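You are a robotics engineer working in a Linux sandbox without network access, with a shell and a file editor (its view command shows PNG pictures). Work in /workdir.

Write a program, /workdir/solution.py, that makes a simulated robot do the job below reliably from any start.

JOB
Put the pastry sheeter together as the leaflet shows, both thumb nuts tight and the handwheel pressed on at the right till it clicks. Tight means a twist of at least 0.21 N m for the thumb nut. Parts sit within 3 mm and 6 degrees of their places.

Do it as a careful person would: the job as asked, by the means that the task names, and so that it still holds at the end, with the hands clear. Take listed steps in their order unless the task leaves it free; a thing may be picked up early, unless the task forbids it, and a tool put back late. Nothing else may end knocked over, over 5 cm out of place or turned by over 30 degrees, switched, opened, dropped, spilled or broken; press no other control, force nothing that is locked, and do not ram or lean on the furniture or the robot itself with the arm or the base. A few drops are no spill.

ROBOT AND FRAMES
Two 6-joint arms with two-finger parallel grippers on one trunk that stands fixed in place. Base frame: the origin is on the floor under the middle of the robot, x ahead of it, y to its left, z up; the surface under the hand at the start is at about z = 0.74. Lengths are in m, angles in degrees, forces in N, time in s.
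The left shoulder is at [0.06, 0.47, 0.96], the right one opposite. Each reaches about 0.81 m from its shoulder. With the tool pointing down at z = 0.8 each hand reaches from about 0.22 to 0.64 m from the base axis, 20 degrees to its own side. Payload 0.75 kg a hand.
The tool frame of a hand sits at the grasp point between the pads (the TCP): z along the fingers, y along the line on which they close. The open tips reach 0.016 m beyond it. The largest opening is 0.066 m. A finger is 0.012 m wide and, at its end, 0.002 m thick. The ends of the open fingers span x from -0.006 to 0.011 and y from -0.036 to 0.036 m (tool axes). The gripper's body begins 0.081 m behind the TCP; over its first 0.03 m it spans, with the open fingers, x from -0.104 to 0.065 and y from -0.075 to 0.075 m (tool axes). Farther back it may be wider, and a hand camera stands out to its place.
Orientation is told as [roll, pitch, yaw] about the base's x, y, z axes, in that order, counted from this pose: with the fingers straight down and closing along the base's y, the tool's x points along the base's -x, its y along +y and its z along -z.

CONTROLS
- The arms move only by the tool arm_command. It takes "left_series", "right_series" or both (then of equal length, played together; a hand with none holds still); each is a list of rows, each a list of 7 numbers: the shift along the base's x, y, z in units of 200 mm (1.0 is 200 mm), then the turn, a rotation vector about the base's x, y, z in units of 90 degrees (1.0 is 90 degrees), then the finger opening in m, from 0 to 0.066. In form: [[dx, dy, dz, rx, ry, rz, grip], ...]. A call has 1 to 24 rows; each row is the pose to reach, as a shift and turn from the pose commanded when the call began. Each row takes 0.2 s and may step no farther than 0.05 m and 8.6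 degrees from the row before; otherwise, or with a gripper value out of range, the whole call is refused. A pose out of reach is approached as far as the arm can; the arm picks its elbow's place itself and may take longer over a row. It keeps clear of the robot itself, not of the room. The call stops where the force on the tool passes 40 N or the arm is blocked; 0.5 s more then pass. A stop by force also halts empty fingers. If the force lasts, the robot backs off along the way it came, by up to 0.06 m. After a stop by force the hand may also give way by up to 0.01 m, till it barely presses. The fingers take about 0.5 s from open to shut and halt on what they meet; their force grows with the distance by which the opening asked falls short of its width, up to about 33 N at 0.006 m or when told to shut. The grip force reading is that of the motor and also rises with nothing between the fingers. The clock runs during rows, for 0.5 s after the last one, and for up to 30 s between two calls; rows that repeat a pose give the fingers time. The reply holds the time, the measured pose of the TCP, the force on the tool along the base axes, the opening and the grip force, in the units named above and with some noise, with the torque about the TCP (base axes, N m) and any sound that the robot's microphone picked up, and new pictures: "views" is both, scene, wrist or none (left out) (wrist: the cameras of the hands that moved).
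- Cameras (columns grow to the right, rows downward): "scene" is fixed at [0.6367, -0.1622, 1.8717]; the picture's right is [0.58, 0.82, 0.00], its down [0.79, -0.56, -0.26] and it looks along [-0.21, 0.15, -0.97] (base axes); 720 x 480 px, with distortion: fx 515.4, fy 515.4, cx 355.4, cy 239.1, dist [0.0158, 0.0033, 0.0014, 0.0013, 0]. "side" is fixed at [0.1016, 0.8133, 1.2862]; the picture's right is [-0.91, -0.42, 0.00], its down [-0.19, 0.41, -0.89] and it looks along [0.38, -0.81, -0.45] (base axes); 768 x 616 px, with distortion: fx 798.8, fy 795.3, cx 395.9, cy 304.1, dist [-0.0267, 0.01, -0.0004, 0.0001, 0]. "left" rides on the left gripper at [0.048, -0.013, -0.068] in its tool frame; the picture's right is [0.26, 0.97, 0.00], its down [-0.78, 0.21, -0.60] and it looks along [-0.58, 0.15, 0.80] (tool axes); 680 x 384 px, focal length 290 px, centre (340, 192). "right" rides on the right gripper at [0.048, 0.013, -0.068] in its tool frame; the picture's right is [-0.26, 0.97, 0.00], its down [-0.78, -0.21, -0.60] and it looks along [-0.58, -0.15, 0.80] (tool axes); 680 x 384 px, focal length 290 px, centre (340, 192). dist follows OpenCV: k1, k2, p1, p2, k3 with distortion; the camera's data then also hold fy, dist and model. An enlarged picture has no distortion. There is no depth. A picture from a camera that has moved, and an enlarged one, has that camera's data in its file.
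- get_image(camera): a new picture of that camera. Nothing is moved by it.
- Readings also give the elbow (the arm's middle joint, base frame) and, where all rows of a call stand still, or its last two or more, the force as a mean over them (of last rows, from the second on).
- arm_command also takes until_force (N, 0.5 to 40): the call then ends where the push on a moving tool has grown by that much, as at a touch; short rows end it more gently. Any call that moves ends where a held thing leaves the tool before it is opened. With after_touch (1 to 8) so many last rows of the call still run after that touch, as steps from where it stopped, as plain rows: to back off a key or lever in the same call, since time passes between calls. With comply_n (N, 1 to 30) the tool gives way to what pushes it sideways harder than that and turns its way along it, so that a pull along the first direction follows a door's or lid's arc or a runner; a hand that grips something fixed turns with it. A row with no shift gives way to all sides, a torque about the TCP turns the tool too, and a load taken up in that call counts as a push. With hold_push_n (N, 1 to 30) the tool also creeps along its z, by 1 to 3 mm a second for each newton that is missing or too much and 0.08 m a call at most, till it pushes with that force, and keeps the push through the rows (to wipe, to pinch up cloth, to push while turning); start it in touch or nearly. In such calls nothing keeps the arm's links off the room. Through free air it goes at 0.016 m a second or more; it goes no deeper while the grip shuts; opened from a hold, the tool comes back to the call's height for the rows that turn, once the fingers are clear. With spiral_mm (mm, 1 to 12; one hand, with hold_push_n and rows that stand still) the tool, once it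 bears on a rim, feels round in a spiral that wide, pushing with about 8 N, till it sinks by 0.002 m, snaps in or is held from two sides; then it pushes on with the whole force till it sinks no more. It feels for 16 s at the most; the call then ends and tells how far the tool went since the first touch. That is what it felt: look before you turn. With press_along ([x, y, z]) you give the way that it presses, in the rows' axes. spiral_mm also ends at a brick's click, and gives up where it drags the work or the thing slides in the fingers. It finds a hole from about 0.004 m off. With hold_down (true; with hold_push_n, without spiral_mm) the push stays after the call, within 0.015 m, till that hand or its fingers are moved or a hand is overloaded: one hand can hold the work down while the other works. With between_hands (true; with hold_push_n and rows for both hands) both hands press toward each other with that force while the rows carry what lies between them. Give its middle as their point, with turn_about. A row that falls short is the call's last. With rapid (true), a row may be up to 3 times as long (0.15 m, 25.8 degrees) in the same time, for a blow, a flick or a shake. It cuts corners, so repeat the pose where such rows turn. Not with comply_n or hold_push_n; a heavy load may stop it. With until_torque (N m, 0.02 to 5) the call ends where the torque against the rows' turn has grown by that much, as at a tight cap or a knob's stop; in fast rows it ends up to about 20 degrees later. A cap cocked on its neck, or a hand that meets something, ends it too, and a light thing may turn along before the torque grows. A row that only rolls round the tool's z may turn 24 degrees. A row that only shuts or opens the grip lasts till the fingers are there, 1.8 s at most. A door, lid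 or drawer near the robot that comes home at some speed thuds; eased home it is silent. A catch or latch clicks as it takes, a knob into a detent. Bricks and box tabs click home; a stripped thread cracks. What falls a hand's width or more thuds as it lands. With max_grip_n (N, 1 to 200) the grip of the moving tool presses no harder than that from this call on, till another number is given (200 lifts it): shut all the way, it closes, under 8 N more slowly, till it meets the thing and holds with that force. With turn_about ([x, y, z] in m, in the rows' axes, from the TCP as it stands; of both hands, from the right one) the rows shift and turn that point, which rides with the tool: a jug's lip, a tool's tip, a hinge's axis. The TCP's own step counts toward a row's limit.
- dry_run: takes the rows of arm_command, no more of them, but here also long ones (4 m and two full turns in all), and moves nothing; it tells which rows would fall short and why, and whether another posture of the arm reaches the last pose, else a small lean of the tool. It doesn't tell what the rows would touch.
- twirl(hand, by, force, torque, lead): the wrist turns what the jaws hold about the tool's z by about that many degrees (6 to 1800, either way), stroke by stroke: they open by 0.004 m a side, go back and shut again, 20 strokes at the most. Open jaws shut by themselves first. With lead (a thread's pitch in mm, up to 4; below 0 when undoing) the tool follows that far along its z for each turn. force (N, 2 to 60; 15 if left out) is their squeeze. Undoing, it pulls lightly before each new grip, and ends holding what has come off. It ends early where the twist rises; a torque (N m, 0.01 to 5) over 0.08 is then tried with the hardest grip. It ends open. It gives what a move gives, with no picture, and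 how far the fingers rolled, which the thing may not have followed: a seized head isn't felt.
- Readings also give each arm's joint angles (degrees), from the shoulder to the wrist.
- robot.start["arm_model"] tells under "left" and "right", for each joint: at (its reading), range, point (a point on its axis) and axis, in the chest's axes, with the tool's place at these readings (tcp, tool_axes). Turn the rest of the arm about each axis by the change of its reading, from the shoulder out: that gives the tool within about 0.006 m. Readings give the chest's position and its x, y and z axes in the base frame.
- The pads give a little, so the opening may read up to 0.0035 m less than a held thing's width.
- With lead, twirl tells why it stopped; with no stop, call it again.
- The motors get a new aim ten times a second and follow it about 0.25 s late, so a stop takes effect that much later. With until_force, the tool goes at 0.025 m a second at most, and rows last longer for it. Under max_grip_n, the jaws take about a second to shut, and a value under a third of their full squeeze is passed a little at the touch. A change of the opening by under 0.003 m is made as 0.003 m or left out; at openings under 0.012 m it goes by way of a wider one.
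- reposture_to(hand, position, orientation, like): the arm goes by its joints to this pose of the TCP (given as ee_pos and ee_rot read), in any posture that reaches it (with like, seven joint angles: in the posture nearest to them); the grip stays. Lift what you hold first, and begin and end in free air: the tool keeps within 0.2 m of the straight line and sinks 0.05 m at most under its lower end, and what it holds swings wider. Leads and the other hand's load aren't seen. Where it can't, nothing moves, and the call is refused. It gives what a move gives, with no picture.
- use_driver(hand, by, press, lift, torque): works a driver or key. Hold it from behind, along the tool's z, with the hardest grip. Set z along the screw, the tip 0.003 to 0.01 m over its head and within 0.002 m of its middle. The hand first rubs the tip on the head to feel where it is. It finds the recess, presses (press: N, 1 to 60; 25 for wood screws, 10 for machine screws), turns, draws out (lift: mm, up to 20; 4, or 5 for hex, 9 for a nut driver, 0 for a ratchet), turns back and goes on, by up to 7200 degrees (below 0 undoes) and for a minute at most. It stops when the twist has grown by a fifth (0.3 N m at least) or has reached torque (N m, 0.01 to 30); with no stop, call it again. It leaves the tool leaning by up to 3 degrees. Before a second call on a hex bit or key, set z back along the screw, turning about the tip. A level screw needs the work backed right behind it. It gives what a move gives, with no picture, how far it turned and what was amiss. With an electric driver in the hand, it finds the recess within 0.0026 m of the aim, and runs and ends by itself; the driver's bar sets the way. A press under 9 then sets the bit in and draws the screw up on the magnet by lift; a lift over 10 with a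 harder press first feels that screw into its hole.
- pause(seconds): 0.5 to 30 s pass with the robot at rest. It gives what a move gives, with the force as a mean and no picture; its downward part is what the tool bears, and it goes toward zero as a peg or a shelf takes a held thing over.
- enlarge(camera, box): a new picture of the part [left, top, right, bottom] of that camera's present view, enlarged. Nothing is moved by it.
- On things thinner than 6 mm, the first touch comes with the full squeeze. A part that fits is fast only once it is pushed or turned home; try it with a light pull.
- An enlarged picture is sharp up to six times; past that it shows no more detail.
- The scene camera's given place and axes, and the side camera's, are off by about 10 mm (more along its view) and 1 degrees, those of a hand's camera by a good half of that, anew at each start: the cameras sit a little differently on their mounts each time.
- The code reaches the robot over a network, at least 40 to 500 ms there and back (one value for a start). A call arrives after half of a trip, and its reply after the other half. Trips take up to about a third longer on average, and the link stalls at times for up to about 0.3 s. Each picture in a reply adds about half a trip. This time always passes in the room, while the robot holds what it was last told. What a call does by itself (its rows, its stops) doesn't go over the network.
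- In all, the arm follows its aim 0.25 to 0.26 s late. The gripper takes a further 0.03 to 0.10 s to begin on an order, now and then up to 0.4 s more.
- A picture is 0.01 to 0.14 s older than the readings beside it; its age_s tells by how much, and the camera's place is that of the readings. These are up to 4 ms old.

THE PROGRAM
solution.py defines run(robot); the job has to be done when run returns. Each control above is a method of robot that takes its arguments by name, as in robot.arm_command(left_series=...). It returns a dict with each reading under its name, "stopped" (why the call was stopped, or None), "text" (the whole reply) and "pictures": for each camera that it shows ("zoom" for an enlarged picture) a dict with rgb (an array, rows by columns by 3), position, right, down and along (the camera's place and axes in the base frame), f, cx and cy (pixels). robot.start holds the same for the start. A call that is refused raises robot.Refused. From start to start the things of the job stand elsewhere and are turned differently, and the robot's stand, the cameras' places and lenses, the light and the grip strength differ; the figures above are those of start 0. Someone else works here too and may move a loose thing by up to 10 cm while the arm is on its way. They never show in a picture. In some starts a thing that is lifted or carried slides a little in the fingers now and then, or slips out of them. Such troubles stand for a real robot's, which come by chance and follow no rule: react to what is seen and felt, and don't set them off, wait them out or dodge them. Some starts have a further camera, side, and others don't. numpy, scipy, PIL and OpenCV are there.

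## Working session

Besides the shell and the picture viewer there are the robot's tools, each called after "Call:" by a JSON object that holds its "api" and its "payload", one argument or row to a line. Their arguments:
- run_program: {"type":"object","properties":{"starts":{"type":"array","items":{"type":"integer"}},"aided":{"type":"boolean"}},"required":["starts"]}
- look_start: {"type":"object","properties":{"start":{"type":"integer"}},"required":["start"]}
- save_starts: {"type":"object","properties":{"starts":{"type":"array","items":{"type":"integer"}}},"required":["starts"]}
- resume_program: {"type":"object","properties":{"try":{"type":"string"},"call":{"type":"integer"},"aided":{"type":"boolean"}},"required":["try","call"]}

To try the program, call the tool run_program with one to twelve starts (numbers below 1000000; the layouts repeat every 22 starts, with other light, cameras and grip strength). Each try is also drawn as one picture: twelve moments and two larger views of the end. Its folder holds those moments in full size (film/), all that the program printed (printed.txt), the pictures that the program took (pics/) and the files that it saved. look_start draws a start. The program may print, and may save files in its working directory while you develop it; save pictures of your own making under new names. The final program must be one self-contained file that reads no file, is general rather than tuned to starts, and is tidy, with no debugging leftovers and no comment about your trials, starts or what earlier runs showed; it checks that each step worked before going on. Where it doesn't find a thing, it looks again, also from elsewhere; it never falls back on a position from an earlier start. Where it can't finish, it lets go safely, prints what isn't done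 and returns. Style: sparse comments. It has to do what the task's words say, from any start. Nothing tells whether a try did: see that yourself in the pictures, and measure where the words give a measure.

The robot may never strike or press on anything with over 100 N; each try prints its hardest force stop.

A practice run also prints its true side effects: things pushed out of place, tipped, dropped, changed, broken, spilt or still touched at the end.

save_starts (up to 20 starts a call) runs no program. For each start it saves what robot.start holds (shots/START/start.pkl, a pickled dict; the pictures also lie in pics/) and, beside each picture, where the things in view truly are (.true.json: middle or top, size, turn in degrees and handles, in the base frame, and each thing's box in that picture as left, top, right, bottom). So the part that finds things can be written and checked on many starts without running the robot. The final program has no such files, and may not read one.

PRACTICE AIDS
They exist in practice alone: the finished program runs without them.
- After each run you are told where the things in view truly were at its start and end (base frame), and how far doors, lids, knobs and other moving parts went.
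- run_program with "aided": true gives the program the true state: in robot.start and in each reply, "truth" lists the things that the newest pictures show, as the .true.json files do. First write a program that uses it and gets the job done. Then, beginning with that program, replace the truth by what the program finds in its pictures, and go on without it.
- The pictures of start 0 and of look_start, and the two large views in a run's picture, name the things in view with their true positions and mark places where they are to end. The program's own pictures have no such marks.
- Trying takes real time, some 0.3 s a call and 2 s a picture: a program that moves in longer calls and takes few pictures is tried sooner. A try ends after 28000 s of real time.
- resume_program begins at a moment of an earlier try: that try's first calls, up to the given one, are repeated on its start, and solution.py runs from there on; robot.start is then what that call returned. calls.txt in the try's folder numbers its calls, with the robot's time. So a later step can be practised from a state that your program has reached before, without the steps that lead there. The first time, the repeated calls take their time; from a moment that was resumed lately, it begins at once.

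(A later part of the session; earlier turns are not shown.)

```bash
cd /workdir; cat src/85_plan.py src/35_hand.py src/50_terrain.py
```

```text
# ---------------------------------------------------------------- choosing grasps

HOVER, REGRASP = 0.045, 7.0
CRAMPED = [np.inf, 5, 1.2, 0.2, 0]


def backed_off(tools):
    """Tool poses drawn back from a grasp, half along the fingers and half upwards."""
    tools = np.array(tools)
    tools[..., :3, 3] += HOVER * unit(Z - tools[..., :3, 2])
    return tools


def room(terrain, T, width):
    """How cramped the open hand is at T and on its way there, and the opening that suits."""
    out = backed_off(T)[:3, 3] - T[:3, 3]
    best, shut = (np.inf, 0), apply(T, hand_points(width)[:2 * len(FINGER_POINTS)])
    for spare, penalty in ((13 * MM, 0), (6 * MM, 0.7)):
        opening = min(width + spare, WIDE)
        if best[0] > penalty:
            hand = apply(T, hand_points(opening))
            level = terrain.clearance(np.vstack([hand, shut, hand[::2] + 0.25 * out, hand[1::2] + 0.6 * out]))
            if level and terrain.clearance(hand[::2] + out) > 2:
                best = min(best, (CRAMPED[level] + penalty, opening))
    return best


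def blindness(arm, kind, grasp):
    """How uncertain the hand's camera leaves the ends of a part that is held by this grasp."""
    if arm not in grasp.doubts:
        fingers = Body(finger_shape(grasp.width), inv(arm.model.mount), margin=2.5 * MM)
        shot = Shot(grasp.T @ arm.model.mount, [arm.view], [fingers])
        P, t = shot.visible(arm.view, Body(kind.shape, pose()), (), 3)
        keep = arm.view.contains(arm.view.project(apply(inv(shot.T), P)), 15)
        sight = P[keep] - shot.T[:3, 3]
        g = unit(np.cross(t[keep], sight)) * arm.view.f / norm(sight, axis=1, keepdims=True)
        J = np.hstack([g, np.cross(P[keep], g)]) / 3
        covariance = np.linalg.inv(J.T @ J + gripped(pose(), grasp.T, 1))
        slopes = [lever(pose(), end)[:3] for end in kind.ends]
        grasp.doubts[arm] = np.sqrt(max(np.linalg.eigvalsh(A @ covariance @ A.T)[-1] for A in slopes))
    return grasp.doubts[arm]


class Station:
    """A pose of a part, and what it costs each arm to hold it there by each grasp.

    The costs leave out the obstacles until refine has been called."""

    def __init__(self, kind, T, grasps, arms, seat=None, askew=0.8):
        self.grasps, self.arms, self.seat, self.exact = grasps, arms, seat, False
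        poses = T @ (seat.turns if seat else kind.twins)
        tools = poses[:, None] @ np.array([g.T for g in grasps])
        twin, self.index = np.nonzero((tools[..., 2, 2] < -0.25) & (np.abs(tools[..., 2, 1]) < askew))
        tools = tools[twin, self.index]
        floor = 0 if T[2, 3] > 0 and beyond_mat(T[:3, 3])[0] < -0.05 else BENCH
        above = (tools[:, 2, :3] @ HAND_CORNERS.T).min(1) + tools[:, 2, 3] > floor
        self.poses, self.tools, self.index = poses[twin[above]], tools[above], self.index[above]
        stops = [self.tools, backed_off(self.tools)]
        if seat:
            stops[1] = pose(-seat.way * (seat.gates[0] + 0.02)) @ self.tools
        self.strain = np.full((len(arms), len(self.tools)), np.inf)
        if len(self.tools):
            lean = (np.arccos(np.clip(-self.tools[:, 2, 2], -1, 1)) / (45 * DEG)) ** 2
            for i, arm in enumerate(arms):
                self.strain[i] = arm.postures(np.vstack(stops), kind.weight)[1].reshape(len(stops), -1).max(0)
            self.strain = self.strain * (1 if seat else 0.6) + 0.4 * lean + (seat.awkwardness(self.poses) if seat else 0)
        self.openings, self.releases = np.zeros((2, len(self.tools)))
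        self._tabulate()

    def _tabulate(self):
        self.costs = np.full((len(self.arms), len(self.grasps)), np.inf)
        for costs, strain in zip(self.costs, self.strain):
            np.minimum.at(costs, self.index, strain)

    def refine(self, terrain, failures=()):
        for arm, tool in failures:
            alike = np.abs(np.einsum('nij,ij->nj', self.tools[:, :3, 1:3], tool[:3, 1:3])).min(1)
            self.strain[self.arms.index(arm)] += 4 * alike ** 12
        rises = np.unique(np.array([0.1, 0.5, 1]) * self.seat.drop) if self.seat else [0]
        for k in np.flatnonzero(np.isfinite(self.strain).any(0)):
            best = np.inf
            for rise in rises:
                if best > 100 * rise:
                    T = moved(self.tools[k], -self.seat.way * rise) if rise else self.tools[k]
                    cost, opening = room(terrain, T, self.grasps[self.index[k]].width)
                    if cost + 100 * rise < best:
                        best, self.openings[k], self.releases[k] = cost + 100 * rise, opening, rise
            for strain, arm in zip(self.strain, self.arms):
                strain[k] += best if terrain.clearance(arm.forearm(self.tools[k])) == 4 else np.inf
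                if self.seat and self.seat.kind.long and np.isfinite(strain[k]):
                    strain[k] += 0.7 * np.log(max(blindness(arm, self.seat.kind, self.grasps[self.index[k]]) / MM, 1)) ** 2
        self.exact = True
        self._tabulate()
        return self

    def hold(self, arm, grasp):
        k = np.where(self.index == grasp, self.strain[arm], np.inf).argmin()
        return Hold(self.poses[k], self.tools[k], self.openings[k], self.releases[k], self.seat)


class Hold:
    """Where a part is taken or left, how wide the fingers open there, and how early they let go."""

    def __init__(self, T, tool, opening, release, seat):
        self.T, self.tool, self.opening, self.release, self.seat = T, tool, opening, release, seat


class Move:
    """The first leg of a route, along which a part is taken and left at holds in turn."""

    def __init__(self, arm, grasp, holds, cost):
        self.arm, self.grasp, self.holds, self.cost = arm, grasp, holds, cost
        self.start, self.end = holds[:2]


def set_down_poses(place, part, ignore):
    """Poses in which the part can be left on free stretches of the mat, where both arms get near."""
    kind, cell = part.kind, 5
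    free = Terrain(place.bodies(part, *ignore) + [LEAFLET] + place.reserved).heights[1, ::cell, ::cell] < 0
    spare = cv2.distanceTransform(free.astype(np.uint8), cv2.DIST_L2, 5) * cell * MM
    xy = (np.mgrid[:free.shape[0], :free.shape[1]].transpose(1, 2, 0) * cell + CORNER) * MM
    inside = np.minimum(xy - np.array([MAT_X[0], MAT_Y[0]]) * MM, np.array([MAT_X[1], MAT_Y[1]]) * MM - xy).min(-1)
    spare[inside < (0.006 if kind.small else -0.02)] = 0
    far = np.array([norm(xy - arm.shoulder[:2], axis=-1) for arm in place.arms])
    rests = kind.rests[:3] if kind.small else kind.rests[:1] if part.T[2, 2] > 0.5 else kind.rests[::2]
    for heading in [h for rest in rests for h in kind.headings(rest, 12)]:
        foot = np.zeros((61, 61), np.uint8)
        foot[tuple(np.round(apply(heading, kind.skin)[:, :2] / (cell * MM)).astype(int).T + 30)] = 1
        gap = np.minimum(cv2.erode(spare, foot), 0.045)
        vacant = (gap > 0.009) & (inside > 0.02)
        for rating, count, apart in ((far.max(0) - 2 * gap, 7, 0.035), (np.abs(far - 0.5).min(0) - 3 * gap, 4, 0.12)):
            for _ in range(count):
                if vacant.any():
                    spot = xy[vacant][rating[vacant].argmin()]
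                    vacant &= norm(xy - spot, axis=-1) > apart
                    yield pose([*spot, 0]) @ heading


def plan(place, part, seat, holder=None, ignore=()):
    """The next move that brings the part towards its seat, by way of the mat if need be, or None.

    Without a seat the part is only put aside. With a holder it is in that arm's hand already."""
    kind, arms, terrain = part.kind, place.arms, place.terrain(part, *ignore)
    grasps = kind.grasps + ([Grasp(inv(holder.load.T), holder.width, 0)] if holder else [])
    grip, never = np.array([g.cost for g in grasps]), np.full((len(arms), len(grasps)), np.inf)
    goal = seat and Station(kind, seat.T, grasps, arms, seat).refine(terrain, seat.failures)
    if holder:
        start, first = None, never.copy()
        first[arms.index(holder), -1] = 0
    else:
        start = Station(kind, part.T, grasps, arms).refine(terrain, part.failures)
        first = start.costs + grip
    spots = []
    if np.isfinite(first).any() and (not goal or (first + goal.costs).min() > first.min() + (grip + goal.costs).min() + REGRASP):
        spots = [Station(kind, T, grasps, arms, askew=0.2 if goal else 0.3) for T in set_down_poses(place, part, ignore)]
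    while True:
        tables = np.array([s.costs for s in spots] + [never])
        to_go, lying = [goal.costs if goal else never], []
        for _ in range(3):
            lying.append((tables + grip + (to_go[-1] if goal else 0)).min((1, 2)) + REGRASP)
            to_go.append(np.minimum(to_go[-1], (tables + lying[-1][:, None, None]).min(0)))
        total = first + to_go[-1]
        if np.isinf(total.min()):
            return None
        arm, grasp = held = np.unravel_index(total.argmin(), total.shape)
        route = [(start, held)]
        for k in (2, 1, 0):
            if to_go[k + 1][held] < to_go[k][held]:
                spot = (tables[:, held[0], held[1]] + lying[k]).argmin()
                route.append((spots[spot], held))
                held = np.unravel_index((tables[spot] + grip + (to_go[k] if goal else 0)).argmin(), total.shape)
                route.append((spots[spot], held))
        if all(station.exact for station, _ in route[1:]):
            holds = [station and station.hold(*how) for station, how in route + [(goal, held)]]
            move = Move(arms[arm], grasps[grasp], holds, total.min())
            log(f' plan {seat.label if seat else kind.name + " aside"}: {move.arm.side} g{grasp} w{move.grasp.width/MM:.0f} cost {move.cost:.1f} via {len(route) // 2}', [round(float(s.costs[h]), 1) for s, h in route + [(goal, held)] if s], #DBG
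                'tilt', [round(np.degrees(np.arccos(-(h.T @ move.grasp.T)[2, 2]))) for h in (move.start, move.end) if h], #DBG
                f'open {move.end.opening/MM:.0f} rel {move.end.release/MM:.0f}', tell(move.end.T) if route[1:] else '') #DBG
            return move
        for spot, _ in route[1:]:
            if not spot.exact:
                spot.refine(terrain)


def make_room(place, part, seat, limit):
    """A loose part that bars a route cheaper than limit, and the move that puts it aside."""
    others = [p for p in place.parts if not p.seat and p is not part and p.kind.holder is None]
    wanted = plan(place, part, seat, ignore=others)
    if wanted:
        points = np.vstack([apply(h.tool, hand_points(h.opening)) for h in wanted.holds]
                           + [apply(h.T, part.kind.skin) for h in wanted.holds[1:-1:2]])
        others = [p for p in others if Terrain([p]).clearance(points[points[:, 2] > -5 * MM]) < 4]
        place.reserved = [Body(shape, T) for h in wanted.holds
                          for shape, T in ((part.shape, h.T), (PALM, h.tool), (finger_shape(WIDE), h.tool))]
        for other in others if wanted.cost + 3 * len(others) < limit else ():
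            if move := plan(place, other, None):
                return other, move
    place.reserved = []
    return None, None


def pressing_pose(place, wheel):
    """The arm and its tool pose that set the shut fingertips on the middle of the wheel most stiffly."""
    angles = np.array(list(itertools.product(range(-45, 46, 15), range(35, 81, 5), range(0, 360, 15))))
    tools = np.tile(np.eye(4), (len(angles), 1, 1))
    tools[:, :3, :3] = Rotation.from_euler('ZXZ', angles, True).as_matrix() @ DOWN
    tools[:, :3, 3] = apply(wheel.T, -8 * MM * Y) - tools[:, :3, :3] @ TIP
    terrain, hand, best = place.terrain(wheel), hand_points(0), (np.inf, None, None)
    for arm in place.arms:
        arm.fix = np.eye(4)
        costs = np.maximum(*(arm.postures(pose(y * Y) @ tools)[1] for y in (-0.05, 0.01))) + 4 * (1 - tools[:, 1, 2] ** 2)
        for k in np.argsort(costs):
            if costs[k] >= best[0]:
                break
            points = apply(tools[k], hand[hand[:, 2] < 8 * MM])
            level = min(terrain.clearance(points), (wheel.distance(points).min() > MARGINS).sum())
            if terrain.clearance(arm.forearm(tools[k])) == 4 and costs[k] + CRAMPED[level] < best[0]:
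                best = costs[k] + CRAMPED[level], arm, tools[k]
                log(' pressing', arm.side, angles[k], f'{costs[k]:.1f} level {level}') #DBG
    if best[1] is None:
        raise Trouble('no hand can press on the handwheel')
    return best[1:]


def widest_stroke(place, nut, seat):
    """The arm and its tool poses that turn a seated nut farthest clockwise, leaning least."""
    terrain, best = place.terrain(nut), (-np.inf, None, None)
    for arm, tilt in itertools.product(place.arms, range(-60, 66, 5)):
        arm.fix = np.eye(4)
        grasp = at(0, 0, 12.5, turn(Y * tilt * DEG) @ DOWN) @ at(-3, 0, -10)
        tools = np.array([seat.T @ inv(spin) @ grasp for spin in spins(Z, 48)] * 2)
        q, cost = arm.postures(tools)
        cost = np.maximum(cost, arm.postures(pose(0.03 * Z) @ tools)[1])
        for k in np.flatnonzero(cost[:48] < 4):
            if terrain.clearance(apply(tools[k], hand_points(0.042))) < 2 or terrain.clearance(arm.forearm(tools[k])) < 4:
                cost[k::48] = np.inf
        for first, count in itertools.product(range(48), range(8, 12)):
            run = slice(first, first + count)
            pace = np.abs(np.diff(q[run], axis=0)).max() / (7.5 * DEG)
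            if cost[run].max() < 4 and pace < 2.5:
                rating = 4 * np.log(count) - cost[run].max() - pace - (tilt / 40) ** 2 - (tilt < 0)
                best = max(best, (rating, arm, tools[run]), key=lambda b: b[0])
    if best[1] is None:
        raise Trouble(f'no hand can turn the {seat.label}')
    log(f' stroke {best[1].side} {best[0]:.1f} n {len(best[2])} tilt', round(np.degrees(np.arccos(-best[2][0][2, 2]))), 'cam up', best[2][0][2, 0] > 0) #DBG
    return best[1:]


# ---------------------------------------------------------------- the gripper's shape

WIDE = 0.066
TIP = np.array([3, 0, 15]) * MM
FINGER = [(16, -2.2, 8.2, 0, 1.5), (-34, -21.5, 21, 5.3, 24.3), (-47, -26.5, 27, 6.6, 27.8),
          (-58, -28, 27.5, 7.8, 27.8), (-74, -19.5, 19.5, 8, 27.8)]


def skin(solids, spacing):
    """Points spread over the surfaces of convex solids."""
    points = []
    for corners in solids:
        for a, b, c in corners[ConvexHull(corners).simplices]:
            n = int(max(norm(b - a), norm(c - a), norm(c - b)) / spacing * 1.5) + 1
            i, j = np.nonzero(np.add.outer(np.arange(n + 1), np.arange(n + 1)) <= n)
            points.append(a + np.outer(i / n, b - a) + np.outer(j / n, c - a))
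    points = np.vstack(list(solids) + points)
    return points[np.sort(np.unique(np.round(points / spacing), axis=0, return_index=True)[1])]


def finger_corners(sections):
    return np.array([(x, y, z) for z, x0, x1, y0, y1 in sections for x in (x0, x1) for y in (y0, y1)]) * MM


def slab(outline, half):
    return np.array([(x, y, z) for x, z in outline for y in (-half, half)]) * MM


def solids(corners):
    s = Shape()
    for points in corners:
        s.solid(points / MM)
    return s.done()


PALM = solids([slab([(-21, -74), (21, -74), (29, -92), (20, -103), (-21, -103)], 76),
               slab([(-104, -95), (-120, -123), (-79, -141), (-66, -114)], 22),
               slab([(-42, -87), (-70, -114), (-70, -135), (15, -135), (15, -87)], 18),
               slab([(20, -85), (48, -71), (61, -83), (52, -93), (20, -93)], 25),
               slab([(-40, -135), (40, -135), (40, -215), (-40, -215)], 32)])
FOREARM = solids([slab([(-35, -25), (35, -25), (35, 320), (-35, 320)], 35)])
FINGER_POINTS = np.vstack([skin([finger_corners(FINGER[:2])], 2.8 * MM),
                           skin([finger_corners(FINGER[1:])], 6 * MM)])
PALM_POINTS = skin(PALM.corners, 9 * MM)


def hand_points(opening):
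    finger = FINGER_POINTS + Y * opening / 2
    return np.vstack([finger, finger * [1, -1, 1], PALM_POINTS])


HAND_CORNERS = hand_points(0.02)[ConvexHull(hand_points(0.02)).vertices]
OPEN_HAND = np.vstack([hand_points(WIDE)[ConvexHull(hand_points(WIDE)).vertices], hand_points(WIDE)[::37]])


@functools.cache
def finger_shape(opening):
    corners = finger_corners(FINGER) + Y * opening / 2
    return solids([corners, corners * [1, -1, 1]])


# ---------------------------------------------------------------- free space

MARGINS = np.array([1, 2.5, 5, 10]) * MM
CORNER, CELLS = np.array([-330, -760]), np.array([760, 1520])


def relief(body):
    """The body's heights on a millimetre grid, grown by each margin, and the grid's first cell."""
    key = body.T.tobytes()
    if body.relief is None or body.relief[0] != key:
        def cells(points, border):
            xy = apply(body.T, points)[:, :2] / MM - CORNER
            return [np.clip(v, 0, CELLS).astype(int) for v in (xy.min(0) - border, xy.max(0) + border + 1)]

        low, high = cells(body.shape.vertices, 12)
        height = np.full(np.maximum(high - low, 1), -1, np.float32)
        for planes, corners in zip(body.shape.planes, body.shape.corners):
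            a, b = cells(corners, 1)
            n = planes[:, :3] @ body.T[:3, :3].T
            rise = np.where(np.abs(n[:, 2]) < 1e-5, 1e-5, n[:, 2])
            xy = (np.mgrid[a[0]:b[0], a[1]:b[1]].transpose(1, 2, 0) + CORNER) * MM
            z = -(xy @ n[:, :2].T + planes[:, 3] - n @ body.T[:3, 3]) / rise
            top, bottom = z[..., rise > 0].min(-1), z[..., rise < 0].max(-1)
            patch = height[a[0] - low[0]:b[0] - low[0], a[1] - low[1]:b[1] - low[1]]
            np.maximum(patch, np.where(top >= bottom, top, -1), out=patch)
        grown = []
        for margin in MARGINS:
            r = np.arange(-int(margin / MM), int(margin / MM) + 1)
            disc = (np.hypot(*np.meshgrid(r, r)) <= margin / MM).astype(np.uint8)
            grown.append(cv2.dilate(height, disc) + np.float32(margin))
        body.relief = key, low, np.array(grown)[:, :high[0] - low[0], :high[1] - low[1]]
    return body.relief[1:]


class Terrain:
    """What stands on the bench, as seen from straight above."""

    def __init__(self, bodies):
        self.heights = np.empty((len(MARGINS), *CELLS), np.float32)
        self.heights[:] = (BENCH + MARGINS)[:, None, None]
        for body in bodies:
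            (i, j), grown = relief(body)
            patch = self.heights[:, i:i + grown.shape[1], j:j + grown.shape[2]]
            np.maximum(patch, grown, out=patch)

    def headroom(self, points):
        """For each margin, how far the lowest of the points is above the obstacles."""
        i, j = np.clip(points[..., :2] / MM - CORNER + 0.5, 0, CELLS - 1).astype(int).reshape(-1, 2).T
        return (points[..., 2].ravel() - self.heights[:, i, j]).min(1)

    def clearance(self, points):
        """The number of margins by which the points are clear."""
        return int((self.headroom(points) >= 0).sum())
```

```bash
cd /workdir; cat src/60_arm.py
```

```text
# ---------------------------------------------------------------- one arm

class Trouble(Exception):
    """A step did not go as planned."""


class Arm:
    """Moves the tool to world poses, making up for the sag and dead band of each joint."""

    BAND = np.array([0.19, 0.5, 0.41, 0.15, 0.22, 0.2]) * DEG
    JITTER = np.array([0.1, 0.15, 0.22, 0.15, 0.19, 0.19]) * DEG
    DROOP = np.array([0, 0.185, 0.102, 0.75, 0.4, 0]) * DEG
    YIELD = np.array([0.37, 0.15, 0.2, 0.7, 0.6, 1.5]) * DEG
    STALL = 13.0
    PARKED = np.array([-30, -40, 130, 0, 65, 0]) * DEG

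    def __init__(self, robot, side, base):
        start = robot.start
        self.robot, self.side, self.chain = robot, side, Chain(start, side)
        self.nominal = inv(read_pose(start, side)) @ camera_pose(start['pictures'][side])
        self.model = Calibration(self.chain, base, self.nominal)
        self.view, self.heard = View(start['pictures'][side]), []
        self._read(start)
        self.aim, self.grip = self.q.copy(), WIDE
        self.sag, self.band = np.zeros((2, 6))
        self.unsure = np.array([np.eye(2) * (0.5 * j) ** 2 for j in self.JITTER])
        self.fix, self.load, self.width, self.adrift = np.eye(4), None, 0, True

    def _read(self, reply):
        q = np.array(reply[self.side + '_joint angles'])[JOINTS] * DEG
        finer = self.chain.solve(read_pose(reply, self.side), q)
        self.q = q if finer is None or np.abs(finer - q).max() > 2 * DEG else finer
        self.opening, self.reply = reply[self.side + '_opening'], reply
        self.heard += [line for line in reply.get('text', '').splitlines() if line.startswith('heard')]

    @property
    def clicked(self):
        return any(word in line for line in self.heard for word in ('snap', 'click'))

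    @property
    def tool(self):
        return self.fix @ self.model.tool(self.q)

    @property
    def parked(self):
        return np.abs(self.q - self.PARKED).max() < 8 * DEG

    @property
    def weight(self):
        return self.load.kind.weight if self.load else 0.0

    @property
    def shoulder(self):
        return apply(self.model.base, self.chain.points[1])

    def burden(self, qs, weight):
        """The torque on the shoulder in each posture, with that weight in the hand."""
        qs = np.atleast_2d(qs) + self.model.bias
        wrist, tool = np.moveaxis(self.chain.carry(qs, np.outer((-0.2, 0), Z)) - self.chain.points[1], 1, 0)[..., :2]
        return (2.65 * np.sin(qs[:, 1] + 11 * DEG) + 9.6 * norm(wrist, axis=1)
                + (2.9 + weight) * (tool * unit(wrist)).sum(1))

    def postures(self, poses, weight=0.0):
        """Readings for many tool poses, and the cost of working in each; inf where it can't."""
        q, bend = self.chain.postures(inv(self.fix @ self.model.base) @ poses)
        q = q - self.model.bias
        reserve = self.STALL - self.burden(q, max(weight, self.weight))
        strain = np.array([(55 - bend / DEG) / 20, (30 - q[:, 4] / DEG) / 12, (np.abs(q[:, 3]) / DEG - 70) / 30,
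                           (20 - self.chain.slack(q) / DEG) / 10, (bend / DEG - 115) / 10, (26 - bend / DEG) / 5,
                           (2.4 - reserve) / 0.6])
        able = (bend > 10 * DEG) & (q[:, 4] > 10 * DEG) & (np.abs(q[:, 3]) < 125 * DEG) \
            & (self.chain.slack(q) > 4 * DEG) & (reserve > 0.2)
        near = able & (apply(inv(self.model.base), poses[:, :3, 3])[:, 0] < 0.34)
        if near.any():
            able[near] = ~self.barred(q[near])
        return q, np.where(able, (np.maximum(strain, 0) ** 2).sum(0), np.inf)

    def barred(self, qs):
        """Which postures the robot refuses for bringing the hand too close to its trunk."""
        points = self.chain.carry(qs, OPEN_HAND)
        return ((points[..., 0] < 0.182) & (np.abs(points[..., 1]) < 0.604) & (points[..., 2] < 0.834)).any(1)

    def forearm(self, T):
        """Points under the forearm when the tool is at T."""
        wrist, shoulder = apply(T, -0.2 * Z), self.shoulder
        beside = 0.03 * unit(np.cross(Z, shoulder - wrist))
        line = wrist + np.outer(np.arange(0, 0.3, 0.012), unit(shoulder - wrist)) - 0.035 * Z
        return np.vstack([line - beside, line, line + beside])

    def outline(self, T, opening):
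        """Points all over the hand, its load and the forearm."""
        points = [apply(T, hand_points(opening)), self.forearm(T)]
        if self.load:
            points.append(apply(T @ self.load.T, self.load.kind.skin))
        return np.vstack(points)

    def send(self, aims, grips, **options):
        """Plays commanded joint angles and openings, a row each."""
        aims, grips = list(aims), list(grips)
        while aims:
            origin, steps = self.chain.forward(self.aim)[0], [np.zeros(6)]
            while len(steps) <= min(len(aims), 24) and norm(steps[-1][3:]) < 150 * DEG:
                k = len(steps) - 1
                step = offset(self.chain.forward(aims[k])[0], origin)
                if norm((step - steps[k])[3:]) < 8.5 * DEG and norm((step - steps[k])[:3]) < 0.049:
                    steps.append(step)
                else:
                    aims.insert(k, (aims[k] + (aims[k - 1] if k else self.aim)) / 2)
                    grips.insert(k, grips[k])
            rows = [[*map(float, s[:3] / 0.2), *map(float, s[3:] / (90 * DEG)), float(np.clip(g, 0, WIDE))]
                    for s, g in zip(steps[1:], grips)]
            self._read(self.robot.arm_command(**{self.side + '_series': rows}, **options))
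            self.aim, self.grip = aims[len(rows) - 1], grips[len(rows) - 1]
            aims, grips = aims[len(rows):], grips[len(rows):]
            torques(self) #DBG
            if self.reply['stopped']:
                self.aim = self.q.copy()
                raise Trouble(f'the {self.side} arm was stopped: {self.reply["stopped"]}')

    def synchronise(self):
        """Makes the robot's commanded pose known again; rows are steps from it."""
        aim = self.q - self.play(self.q)[0] + self.sag
        T = self.chain.forward(aim)[0]
        angles = Rotation.from_matrix(T[:3, :3] @ DOWN).as_euler('xyz', degrees=True)
        try:
            self._read(self.robot.reposture_to(hand=self.side, position=T[:3, 3].tolist(),
                                               orientation=angles.tolist(), like=np.insert(aim / DEG, 2, 0).tolist()))
        except self.robot.Refused:
            return
        self.aim, self.sag, self.adrift = aim, np.zeros(6), False

    def play(self, q):
        """How far the joints hang from their commands in this posture, and their dead bands."""
        T, points, axes = self.chain.forward(q)

        def torque(place, weight, joints):
            return (axes * np.cross(place - points, -weight * Z)).sum(1) * (np.arange(6) < joints)

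        own = (torque(0.35 * points[1] + 0.65 * points[2], 7.7, 2) + torque((points[2] + points[4]) / 2, 7.3, 3)
               + torque(apply(T, -0.135 * Z), 8.8, 5))
        load = torque(apply(T @ self.load.T, self.load.shape.centre), self.load.kind.weight, 6) if self.load else 0
        drag = 0.08 * DEG * np.abs(own + load) * (np.arange(6) == 1)
        return self.sag + self.DROOP * own + self.YIELD * load, self.band + self.BAND + drag

    def leads(self, path, pace):
        """The commands that pull the joints along a path of readings, and the way each last moved."""
        aims, ways = [self.aim], None
        for a, b in zip(path, path[1:]):
            way = np.sign(b - a) * (np.abs(b - a) > 0.35 * self.JITTER)
            if ways is None or (way != ways).any():
                sag, band = self.play(a)
                aims += self._divide(aims[-1], a - sag + 0.8 * way * band, 0.04)
            sag, band = self.play(b)
            aims += self._divide(aims[-1], b - sag + way * band, pace)
            ways = way
        return aims[1:], ways

    def _divide(self, a, b, pace):
        poses = [self.chain.forward(q)[0] for q in np.linspace(a, b, 5)]
        steps = np.array([offset(B, A) for A, B in zip(poses, poses[1:])])
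        rows = 4 * max(norm(steps[:, :3], axis=1).max() / pace, norm(steps[:, 3:], axis=1).max() / (7.8 * DEG))
        # Near its limit the shoulder lifts only slowly.
        reserve = self.STALL - self.burden(np.linspace(a, b, 5), self.weight).max()
        if reserve < 2.6:
            rows = max(rows, (a[1] - b[1]) / (0.45 * DEG * max(reserve, 0.7)))
        return list(np.linspace(a, b, int(rows) + 2)[1:])

    def follow(self, path, pace, grip=None, free=True):
        """Goes through the readings in path; a free move, with no contact, teaches the friction model."""
        before, last = self.q, path[-2] if len(path) > 1 else self.q
        aims, ways = self.leads([self.q, *path], pace)
        aims += aims[-1:] * 2 * (pace > 0.015)
        self.send(aims, [self.grip if grip is None else grip] * len(aims))
        moves(self, before, path, aims, ways, free) #DBG
        if free:
            self._learn(ways * ((path[-1] - last) * ways > 2 * self.JITTER), np.abs(self.q - before).max())

    def stroke(self, path, opening):
        """Opens, goes back along a close-set path of readings, grips and follows it."""
        aims, grips = [], []
        for leg, grip in ((path[::-1], opening), (path, 0)):
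            rows = [aims[-1] if aims else self.aim]
            for a, b in zip(leg, leg[1:]):
                sag, band = self.play(b)
                rows.append(b - sag + np.sign(b - a) * band)
            aims += rows + rows[-1:] * (grip > 0)
            grips += [grip] * (len(aims) - len(grips))
        self.send(aims, grips)

    def press(self, T, force):
        """Bears on something with the fingertips while the tool stays at T: each joint is led by its share."""
        q = self.trace([T])[-1]
        tool, points, axes = self.chain.forward(q + self.model.bias)
        torque = (axes * np.cross(apply(tool, TIP) - points, force @ self.model.base[:3, :3])).sum(1)
        aims = self._divide(self.aim, q - self.play(q)[0] + self.YIELD * torque, 0.01)
        self.send(aims + aims[-1:], [self.grip] * (len(aims) + 1))
        log('  press', force, 'torque', torque, 'lead', (self.aim - self.q + self.play(q)[0]) / DEG, 'off', offset(self.tool, T) / UNITS) #DBG

    def wrench(self, point):
        """The force on the tool and its torque about a world point; both include the joints' friction."""
        R = self.model.base[:3, :3]
        force = R @ self.reply[self.side + '_contact_force']
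        return force, R @ self.reply[self.side + '_moment'] + np.cross(self.tool[:3, 3] - point, force)

    def _learn(self, ways, travel):
        self.unsure += (min(travel / (60 * DEG), 1) * 0.25 + 0.05) ** 2 * self.JITTER[:, None, None] ** 2 * np.eye(2)
        sag, band = self.play(self.q)
        surprises = self.q - self.aim - sag + ways * band
        if (np.abs(surprises) > 5 * self.JITTER + band * (ways == 0)).any():
            log('  adrift', surprises / DEG) #DBG
            self.adrift = True
        if np.abs(surprises).max() > 4 * DEG:
            self.synchronise()
            raise Trouble(f'the {self.side} arm fell short')
        surprises = np.clip(surprises, -3 * self.JITTER, 3 * self.JITTER)
        for i in np.flatnonzero(ways):
            h = np.array([1, -ways[i]])
            gain = self.unsure[i] @ h / (h @ self.unsure[i] @ h + self.JITTER[i] ** 2)
            self.sag[i] += gain[0] * surprises[i]
            self.band[i] = np.clip(self.band[i] + gain[1] * surprises[i], -0.5 * self.BAND[i], self.BAND[i])
            self.unsure[i] -= np.outer(gain, h @ self.unsure[i])

    def readings(self, T, near):
        q = self.model.joints(inv(self.fix) @ T, near)
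        if q is None or self.chain.slack(q) < 2 * DEG or np.abs(q - near).max() > 40 * DEG:
            raise Trouble(f'the {self.side} arm cannot go straight there')
        return q

    def trace(self, poses):
        """Readings along straight lines from the tool through the poses."""
        path, last = [self.q], self.tool
        for T in poses:
            step = offset(T, last)
            count = int(max(norm(step[:3]) / 0.02, norm(step[3:]) / (7 * DEG))) + 1
            for share in np.arange(1, count + 1) / count:
                path.append(self.readings(moved(last, step * share), path[-1]))
            last = T
        return path[1:]

    def line(self, *poses, pace=0.011, grip=None, free=True):
        self.follow(self.trace(poses), pace, grip, free)

    def reach(self, T, tolerance, tries=3, grip=None):
        """Goes straight to T through free air and corrects until it is within tolerance."""
        for _ in range(tries):
            error = offset(T, self.tool)
            if norm(error[:3]) + 0.03 * norm(error[3:]) < tolerance and grip in (None, self.grip):
                break
            self.line(T, grip=grip)
        return norm(offset(T, self.tool)[:3])

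    def travel(self, goal, terrain, grip=None):
        """Swings to the readings goal, rising at the shoulder as far as the obstacles ask."""
        self.fix = np.eye(4)
        opening = max(self.opening, grip or 0)
        up = -np.eye(6)[1] * DEG
        count = int(np.abs(goal - self.q).max() / (2.5 * DEG)) + 3
        shares, lifts = np.linspace(0, 1, count), np.zeros(count)
        for k, share in enumerate(shares):
            q = self.q + share * (goal - self.q)
            spare = min(0.012, 0.02 * np.abs(goal - self.q).max() * min(share, 1 - share) / (6 * DEG) - 0.008)
            while (terrain.headroom(self.outline(self.model.tool(q), opening))[-1] < spare
                   or share > 0 and self.barred(q[None])[0]):
                q, lifts[k] = q + 1.5 * up, lifts[k] + 1.5
                if lifts[k] > 60:
                    raise Trouble(f'no free way for the {self.side} arm')
        lifts = np.maximum(lifts, np.maximum(np.r_[lifts[1:], 0], np.r_[0, lifts[:-1]]))
        ramps = np.array([(a, b) for a in range(0, 64, 1) for b in range(0, 64, 1)])
        fits = (ramps[:, :1] + np.outer(ramps[:, 1] - ramps[:, 0], shares) >= lifts).all(1)
        first, last = min(ramps[fits], key=lambda r: r @ r)
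        path = [self.q + first * up] * (2 if first else 0) + [goal + last * up] * (2 if last else 0)
        self.follow(path + [goal], 0.04, grip)
        if self.adrift:
            self.synchronise()

    def go(self, T, terrain, grip=None):
        self.fix = np.eye(4)
        q, cost = self.postures(T[None])
        if np.isinf(cost[0]):
            raise Trouble(f'out of reach for the {self.side} arm')
        self.travel(self.model.joints(T, q[0]) if cost[0] < 1 else q[0], terrain, grip)

    def above(self, T, terrain, margin=-1):
        """The tool's pose T, raised until the hand and its load are clear by that margin."""
        return moved(T, Z * max(0.002 - terrain.headroom(self.outline(T, self.opening))[margin], 0))

    def hover(self, T, terrain):
        """Goes as far above T as clears the obstacles, or as far as the arm reaches."""
        self.fix = np.eye(4)
        poses = np.linspace(self.above(T, terrain), T, 8)
        self.go(poses[np.isfinite(self.postures(poses)[1]).argmax()], terrain)

    def spans(self, width):
        return max(width - 4.5 * MM, 0.8 * MM) < self.opening < width + 2.5 * MM

        self.send([self.aim] * 2, [opening] * 2)

    def take(self, load, width):
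        """Notes what the fingers hold: a part with its pose in the tool's frame, or None."""
        self.load, self.width = load, width
        self.unsure[:, 0, 0] += (0.4 * self.JITTER) ** 2

    def load_box(self):
        """World points of the held part, as far as it is near the fingers."""
        points = apply(self.load.T, self.load.kind.skin)
        return apply(self.tool, points[norm(points - TIP, axis=1) < 0.06])

    def riders(self):
        back = inv(self.model.mount)
        bodies = [Body(finger_shape(self.opening), back, 'fingers', 1.5 * MM)]
        return bodies + ([Body(self.load.shape, back @ self.load.T, 'load', 1.5 * MM)] if self.load else [])

    def links(self):
        """The hand and the forearm, for what they hide from other cameras."""
        elbow, wrist = apply(self.model.base, self.chain.forward(self.q + self.model.bias)[1][2::2])
        return [Body(finger_shape(self.opening), self.tool, 'fingers', 3 * MM), Body(PALM, self.tool, 'palm', 7 * MM),
                Body(FOREARM, pose(wrist, swing(Z, elbow - wrist)), 'forearm', 7 * MM)]

    def shoot(self, *targets):
        """A picture from the hand, and a closer one of each group of world points."""
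        picture = self.robot.get_image(camera=self.side)['pictures'][self.side]
        q = self.chain.solve(camera_pose(picture) @ inv(self.nominal), self.q)
        self.q = self.q if q is None else q
        shot = Shot(self.tool @ self.model.mount, [View(picture)], self.riders())
        for points in targets:
            shot.views += close_up(self.robot, self.side, shot, points)
        return shot

    def sight(self, shot, landmarks, others, fresh=False):
        """Finds the camera among the landmarks and corrects the arm's model; returns the points seen."""
        shot.T = self.tool @ self.model.mount
        doubt = self.model.doubt(self.q)
        slopes = lever(shot.T, np.zeros(3))[:3]
        wrong = np.sqrt(np.linalg.eigvalsh(slopes @ doubt @ slopes.T)[-1])
        prior = np.linalg.inv(doubt * 1.5 + np.diag(np.repeat([1.0 * MM, 0.3 * DEG], 3) ** 2))
        if wrong > 2 * MM or fresh:
            located = search(shot, [shot], landmarks, others, prior, np.clip(wrong / 6, 1.5 * MM, 4 * MM))
        else:
            located = fit(shot, [shot], landmarks, others, 2.5 * MM, prior)
        log(f'  sight {self.side} wrong {wrong/MM:.1f} score {located.score:.2f} n {located.count}', #DBG
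            offset(shot.T, self.model.camera(self.q)) / UNITS) #DBG
        keep('sight', shot, landmarks, others) #DBG
        if located.score < 0.4 or located.count < 40:
            shot.T = self.tool @ self.model.mount
            return 0
        if not self.load:
            self.model.learn(self.q, located)
        self.fix = shot.T @ inv(self.model.camera(self.q))
        return located.count


def close_up(robot, camera, shot, points):
    """An enlarged view that shows the world points, unless it would show hardly more detail."""
    wide = shot.views[0]
    uv = np.clip(wide.project(apply(inv(shot.T), points)), 0, wide.size)
    share = max(((np.ptp(uv, axis=0) + 24) / wide.size).max(), 0.2)
    if share > 0.7:
        return []
    half = share * wide.size / 2
    centre = np.clip((uv.min(0) + uv.max(0)) / 2, half, wide.size - half)
    box = [int(round(v)) for v in (*(centre - half), *(centre + half))]
    return [View(robot.enlarge(camera=camera, box=box)['pictures']['zoom'])]
```

```bash
cd /workdir; cat src/40_parts.py
```

```text
# ---------------------------------------------------------------- the kit

SIDES = (-1, 1)
BENCH = -15 * MM
MAT_X, MAT_Y = (-207, 138), (-428, 428)


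def at(x, y, z, R=None):
    return pose(np.array([x, y, z]) * MM, R)


def spins(axis, count):
    return [pose(R=turn(axis * 2 * np.pi * k / count)) for k in range(count)]


def frame_shape():
    s = Shape().box((-85, 85), (-100, 100), (3, 15), 1.7)
    for i, j in itertools.product(SIDES, SIDES):
        s.lathe((62 * i, 78 * j, 0), Z, [(15, 7), (75.1, 7)])
        s.lathe((62 * i, 78 * j, 0), Z, [(75.1, 3.5), (84, 3.5), (87, 1.2)], rings=[0])
        s.prism(1, (78.1 * j, 91.9 * j), [(12.1 * i, 15), (29.9 * i, 15), (29.9 * i, 134.9),
                                          (13.8 * i, 134.9), (12.1 * i, 131.7)])
        s.box((23.8 * i, 27.1 * i), (30.2 * j, 59.8 * j), (15, 20.7))
    for j in SIDES:
        s.box((-12.1, 12.1), (78.1 * j, 91.9 * j), (15, 40))
        s.lathe((-21 * j, 85 * j, 0), Z, [(134.9, 3.85), (153.6, 3.85), (155.1, 2.9)], rings=[0, 2])
        s.box((-33.4, -29.9), (73.1 * j, 80.5 * j), (90, 130))
        s.box((-42.3, -38.4), (73.1 * j, 84.4 * j), (90, 124))
        s.box((-38.4, -29.9), (80.5 * j, 84.4 * j), (90, 126))
        s.box((-38.4, -33.4), (73.1 * j, 80.5 * j), (90, 94))
    return s.done()


def holder_shape():
    s = Shape()
    for i, j in itertools.product(SIDES, SIDES):
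        for x in (10, 90):
            s.solid(list(itertools.product((x + 6.5 * i, x + 10.5 * i), (287 + 83 * j, 293 + 83 * j), (0, 26))))
        s.solid(list(itertools.product((-170 + 2 * i, -170 + 6 * i), (55 * j - 6, 55 * j + 6), (0, 13))))
        s.solid(list(itertools.product((-168, -127), (-190 + 8 * j, -190 + 12 * j), (0, 15))))
        s.solid(list(itertools.product((-147.5 + 24 * i, -147.5 + 34 * i), (-198, -182), (0, 10))))
    for y in (-300, -375):
        s.solid(list(itertools.product((-163, -157), (y - 3, y + 3), (0, 9))))
    s.solid(list(itertools.product((-100, -49), (205, 375), (0, 7.5))))
    return s.done()


def block_shape(height, notch=None):
    s = Shape(0.35)
    solid = notch or height
    for ends, w in (((-10.35, -7.5), 16.95), ((-7.5, 7.5), 11.5), ((7.5, 10.35), 16.95)):
        s.prism(1, ends, [(x * i, z) for i in SIDES for x, z in ((w - 1.7, 0), (w, 2.3), (w, solid))])
        for i in SIDES if notch else ():
            s.prism(1, ends, [(6.5 * i, notch), (w * i, notch), (w * i, height),
                              (8.35 * i, height), (6.5 * i, height - 3.1)])
    return s.done()


def roller_shape(spline):
    s = Shape().lathe((0, 0, 0), Y, [(-73.4, 16.8), (-71.5, 19), (71.5, 19), (73.4, 16.8)])
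    for j in SIDES:
        s.lathe((0, 0, 0), Y * j, [(73.4, 5.95), (99.9, 5.95)])
    if spline:
        s.lathe((0, 0, 0), -Y, [(99.9, 4.2), (112, 4.2), (116, 2.5)], rings=[2])
    return s.done()


def table_shape():
    s = Shape().box((-27.9, 27.9), (-65.9, 65.9), (10, 12.5))
    for i in SIDES:
        s.box((-27.9, 27.9), (63.4 * i, 65.9 * i), (12.5, 23))
        s.box((24.6 * i, 27 * i), (-60.4, 60.4), (0, 10))
        s.box((-11.8, 11.8), (65.9 * i, 88.8 * i), (10, 12.5))
        s.ring((0, 78 * i, 12.5), Z, 4.3).ring((0, 78 * i, 10), Z, 4.6)
    return s.done()


def pan_shape():
    s = Shape()
    s.solid(list(itertools.product((-19.3, 19.3), (-71.9, 71.9), (0, 2))))
    for i, (out, half, along) in itertools.product(SIDES, ((X, 22.3, 71.9 * Y), (Y, 74.9, 19.3 * X))):
        foot = np.outer(SIDES, along) + i * half * out
        rim, wall = foot + 15.9 * Z, 3 * i * out
        s.solid(np.vstack([foot, rim, foot - wall, rim - wall]))
        s.edge(*foot, -Z, i * out, 2.6)
        s.edge(*rim, Z, i * out, 0.9)
        s.edge(*rim - wall, Z, -i * out, 1.3)
    return s.done()


def bridge_shape():
    s = Shape().box((-30, 30), (-96, 96), (0, 5.8)).box((-7, 7), (-34.8, 34.8), (5.8, 27.7), 2.8)
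    return s.ring((-21, 85, 5.8), Z, 4.55).ring((21, -85, 5.8), Z, 4.55).done()


def nut_shape():
    def core(*fineness):
        return Shape(*fineness).lathe((0, 0, 0), Z, [(0, 9), (5, 9)]).ring((0, 0, 18), Z, 4.35).ring((0, 0, 0), Z, 5.35)

    s = core(0.35, 0.45).lathe((0, 0, 0), Z, [(5.8, 14.15), (6.5, 14.8), (17.2, 14.8), (18, 14.15)], rings=[0, 3])
    teeth = core(0.3, 0.15).lathe((0, 0, 0), Z, [(5.5, 13.2), (6.5, 14.2), (17, 14.2), (18, 13.2)], [], False)
    rim = np.array(spins(Z, 48))[:, :3, 0] * np.resize([15, 14.2], (48, 1))
    normals = unit(np.cross(rim - np.roll(rim, 1, 0), Z))
    for k, out in enumerate(normals):
        for z, face in ((5.5, -Z), (18, Z)):
            teeth.edge(*0.935 * rim[[k - 1, k]] + z * Z, face, unit(face + out))
            teeth.edge(*rim[[k - 1, k]] + z * Z - face, out, unit(face + out))
        if k % 2 == 0:
            teeth.edge(rim[k] + 9 * Z, rim[k] + 14 * Z, out, normals[k + 1])
    s.fine = teeth.done()
    return s.done()


def wheel_shape():
    s = Shape().lathe((0, 0, 0), Y, [(-7, 35), (-4, 38), (4, 38), (7, 35)])
    s.lathe((0, 0, 0), Y, [(7, 11), (15, 11)], rings=[1])
    s.lathe((31, 0, 0), Y, [(-32, 3.7), (-28, 5.8), (-20, 5.8), (-7, 3.5)], rings=[0])
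    s.ring((0, 7, 0), Y, 29).ring((0, -7, 0), Y, 29).ring((0, -7.1, 0), Y, 11)
    return s.ring((0, 15, 0), Y, 5.95).done()


FRAME = Body(frame_shape(), pose(), 'frame')
MAT = Body(Shape(2).box(MAT_X, MAT_Y, (-15, 0), 2).done(), pose(), 'mat')
HOLDERS = Body(holder_shape(), pose(), 'holders', 1.5 * MM)
LEAFLET = Body(Shape().prism(1, (-340, 260), [(168, -15), (340, -15), (340, 225), (262, 225)]).done(), pose(), 'leaflet')
TRUNK = Shape().box((-50, 170), (-592, 592), (600, 822)).done()


class Kind:
    """A kind of part. twins leave it looking the same; downs are the ways it can lie."""

    def __init__(self, name, colour, shape, twins, downs, holder=None, weight=0.4):
        self.name, self.colour, self.shape, self.twins = name, colour, shape, np.array(twins)
        self.holder, self.weight = holder, weight
        self.skin = skin(shape.corners, 2.5 * MM)
        self.small, self.long = shape.radius < 0.035, shape.radius > 0.07
        self.ends = np.outer(SIDES, Y) * shape.high[:, 1].max() * self.long
        self.rests = []
        for down in downs:
            R = swing(unit(down), -Z)
            low = (shape.vertices @ R.T)[:, 2].min()
            self.rests.append(pose(-R @ shape.centre * [1, 1, 0] - low * Z, R))
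        self.grasps = []

    def likeness(self, A, B):
        """The twin of pose A that is turned least from B, and that angle."""
        twins = A @ self.twins
        cosines = (np.einsum('nij,ij->n', twins[:, :3, :3], B[:3, :3]) - 1) / 2
        return twins[cosines.argmax()], np.arccos(min(cosines.max(), 1))

    def headings(self, rest, count):
        """The rest turned about the vertical in count steps, without those that look the same."""
        poses = []
        for spin in spins(Z, count):
            if not poses or self.likeness(spin @ rest, poses[0])[1] > np.pi / count:
                poses.append(spin @ rest)
            else:
                break
        return poses

    def pinch(self, closing, width, places, tilts, depth=0.0, cost=0.0, down=-Z):
        """Adds grasps whose fingertips reach depth past one of the places."""
        for point, tilt, flip in itertools.product(places, tilts, SIDES):
            y, z = closing * flip, turn(closing * tilt * DEG) @ down
            x = np.cross(y, z)
            T = at(*(np.array(point) + (depth - 16) * z - 3 * x), np.column_stack([x, y, z]))
            points = hand_points((width + 5) * MM)
            if self.shape.distance(apply(T, np.vstack([points, points[::2] - 0.012 * Z]))).min() > 0.8 * MM:
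                arm = np.array(point) * MM - self.shape.centre
                droop = self.weight * abs(np.cross(arm, closing)[2]) / 0.06
                self.grasps.append(Grasp(T, width * MM, cost + 15 * norm(arm) + droop ** 2))
        return self


class Part(Body):
    def __init__(self, kind, T):
        super().__init__(kind.shape, T, kind.name)
        self.kind, self.seat, self.failures, self.tries, self.score = kind, None, [], 0, 0


class Grasp:
    def __init__(self, T, width, cost):
        self.T, self.width, self.cost, self.doubts = T, width, cost, {}


def make_kinds():
    around, leaning, halves = range(-180, 180, 15), range(-60, 61, 15), spins(Z, 2)
    kinds = []
    for name, colour, height, notch, levels in (('lower bearing', 'warm', 26.7, 14.3, (9,)),
                                                ('gap block', 'green', 41, 28.5, (13, 22)),
                                                ('top block', 'black', 26.8, None, (11, 17))):
        block = Kind(name, colour, block_shape(height, notch), halves, (-Z, Y, X, Z))
        block.pinch(Y, 20.7, [(x, 0, z) for x in (-5, 0, 5) for z in levels], around)
        kinds.append(block.pinch(X, 33.9, [(0, 9, height * share) for share in (0.45, 0.7)], around, 3.5, cost=0.5))
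    steel = Kind('steel roller', 'steel', roller_shape(True), spins(Y, 24), [-Z], at(10, 290, 22.6), 4.8)
    wood = Kind('wooden roller', 'warm', roller_shape(False),
                [a @ b for a in spins(Y, 24) for b in halves], [-Z], at(90, 290, 22.6), 3.2)
    for roller, ahead in ((steel, 12), (wood, 20)):
        places = [(0, y, 0) for y in (-ahead, 0, ahead)]
        kinds.append(roller.pinch(X, 37, places, leaning, 8).pinch(X, 37.5, places, leaning, 4, cost=1))
    table = Kind('dough table', 'steel', table_shape(), halves, (-Z, Z, X), weight=1.4)
    table.pinch(X, 55.5, [(0, y, 8) for y in (0, -20, -40)], around, 2)
    for tilt in range(-60, 61, 10):
        table.pinch(Y, 2.5, [(x, -64.65, 14 + 5.2 * abs(np.sin(tilt * DEG))) for x in (-20, 0, 20)],
                    [tilt], cost=1)
    pan = Kind('flour pan', 'warm', pan_shape(), halves, (-Z, Z, X))
    pan.pinch(X, 44.8, [(0, 0, 9), (0, -20, 9)], around, 2.5)
    pan.pinch(X, 44.8, [(0, -35, 12), (0, -50, 12)], leaning, 2.5, cost=0.5)
    pan.pinch(X, 2.6, [(21.1, y, 8) for y in (-20, 0, 20)] + [(21.1, y, 9.5) for y in (-42, 42)], leaning, cost=1)
    guard = Kind('finger guard', 'warm', Shape().box((-1.55, 1.55), (-79.6, 79.6), (-22.5, 22.5), 0.5).done(),
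                 [a @ b for a in spins(Y, 2) for b in halves], [X], at(-170, 0, 22.5))
    guard.pinch(X, 3.1, [(0, y, z) for y in (0, -12, -24, -36, -46) for z in (4, 10)], leaning)
    # The hand's camera has to see one end of the guard.
    guard.grasps = [g for g in guard.grasps if apply(inv(g.T), guard.ends - 0.01 * Z)[:, 0].max() < 0.037]
    bridge = Kind('bridge plate', 'steel', bridge_shape(), halves, [-Z], at(-74.5, 290, 8.5), 3.2)
    bridge.pinch(X, 14, [(0, y, 13) for y in (0, -14)], leaning)
    nut = Kind('thumb nut', 'warm', nut_shape(), spins(Z, 24), (-Z, X, Z))
    nut.pinch(Y, 28.5, [(0, 0, 12)], range(-70, 71, 10), 3.5)
    nut.pinch(Y, 28.5, [(0, 0, 9)], range(-180, 180, 10), 3, cost=0.5)
    wheel = Kind('handwheel', 'warm', wheel_shape(), [pose()], [(0, 1, -0.33), (-0.38, -1, 0)],
                 at(-147.6, -190, 38.2), 1.6)
    for tilt in around:
        wheel.pinch(Y, 14, [turn(Y * tilt * DEG) @ Z * 31], [tilt], 2)
    return {kind.name: kind for kind in kinds + [table, pan, guard, bridge, nut, wheel]}


class Seat:
    """A place in the sheeter.

    A part goes in along way, meets guides at the distances gates before the end and may slide
    the last drop. It halts short of the end if it then has to be screwed or pressed home.
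    lean points to a guide that is taller than the one opposite. A part that goes in tilted is
    pushed by snug towards its low side."""

    def __init__(self, kind, label, T, gates, drop=0.0, short=0.0, way=-Z, turns=None, lean=0 * X, leeway=5, snug=0.0):
        self.kind, self.label, self.T, self.done, self.failures = kind, label, T, False, []
        self.gates, self.drop, self.short = np.atleast_1d(gates) * MM, drop * MM, short * MM
        self.way, self.lean, self.leeway, self.snug = way, lean * MM, leeway * DEG, snug * MM
        self.turns = kind.twins if turns is None else np.array(turns)
        self.axle = unit(turn_vector(self.turns[2, :3, :3])) if len(self.turns) >= 24 else 0 * X

    def nearest(self, T):
        """The seated pose that is turned least from T."""
        home = self.kind.likeness(self.T, T)[0]
        if self.axle.any():
            home[:3, :3] = swing(T[:3, :3] @ self.axle, home[:3, :3] @ self.axle) @ T[:3, :3]
        return home

    def distance(self, T):
        """How far a part in pose T still has to go."""
        return (self.T[:3, 3] - T[:3, 3]) @ self.way

    def awkwardness(self, poses):
        """The cost of letting the part go in poses that lean away from the seat's."""
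        axis = self.T[:3, :3].T @ self.way
        upright = self.kind.holder is None
        return upright * (np.arccos(np.minimum(poses[:, :3, :3] @ axis @ self.way, 1)) / self.leeway) ** 2


def make_seats(kinds):
    def pair(name, z, entry, drop):
        return [Seat(kinds[name], f'{side} {name}', at(0, 85 * j, z), entry, drop)
                for side, j in (('left', 1), ('right', -1))]

    def single(name, T, *rest, **more):
        return Seat(kinds[name], name, T, *rest, **more)

    def rocked(axis, pivot, angles):
        """Leaning poses from which a part falls into place."""
        return [a @ moved(pose(), np.r_[0, 0, 0, axis * angle * DEG], np.array(pivot) * MM) @ b
                for angle in angles for a in spins(Z, 2 if angle else 1) for b in spins(Z, 2)]

    return [single('flour pan', at(0, 0, 15), (120, 6), 2.5, turns=rocked(Y, (22.4, 0, 1.5), (0, 7, 14, 21, 28)),
                   leeway=11, snug=2),
            *pair('lower bearing', 40, 95, 18),
            single('steel roller', at(0, 0, 60.3), 25, 6),
            *pair('gap block', 66.7, 68, 18),
            single('wooden roller', at(0, 0, 101.2), 25, 6),
            *pair('top block', 107.7, 27, 12),
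            *(Seat(kinds['dough table'], f'{side} dough table', at(x, 0, 65.1), 12, 6,
                   turns=rocked(X, (0, -78, 11), (0, 6, 12))) for side, x in (('back', 62), ('front', -62))),
            single('finger guard', at(-35.9, 0, 116.5), 30, 12, lean=X),
            single('bridge plate', at(0, 0, 135), 20, 6),
            Seat(kinds['thumb nut'], 'left thumb nut', at(-21, 85, 140.8), 14.3, short=7.3),
            Seat(kinds['thumb nut'], 'right thumb nut', at(21, -85, 140.8), 14.3, short=7.3),
            single('handwheel', at(0, -114.5, 60.3), 16.5, 5, 1, Y, spins(Y, 24))]
```

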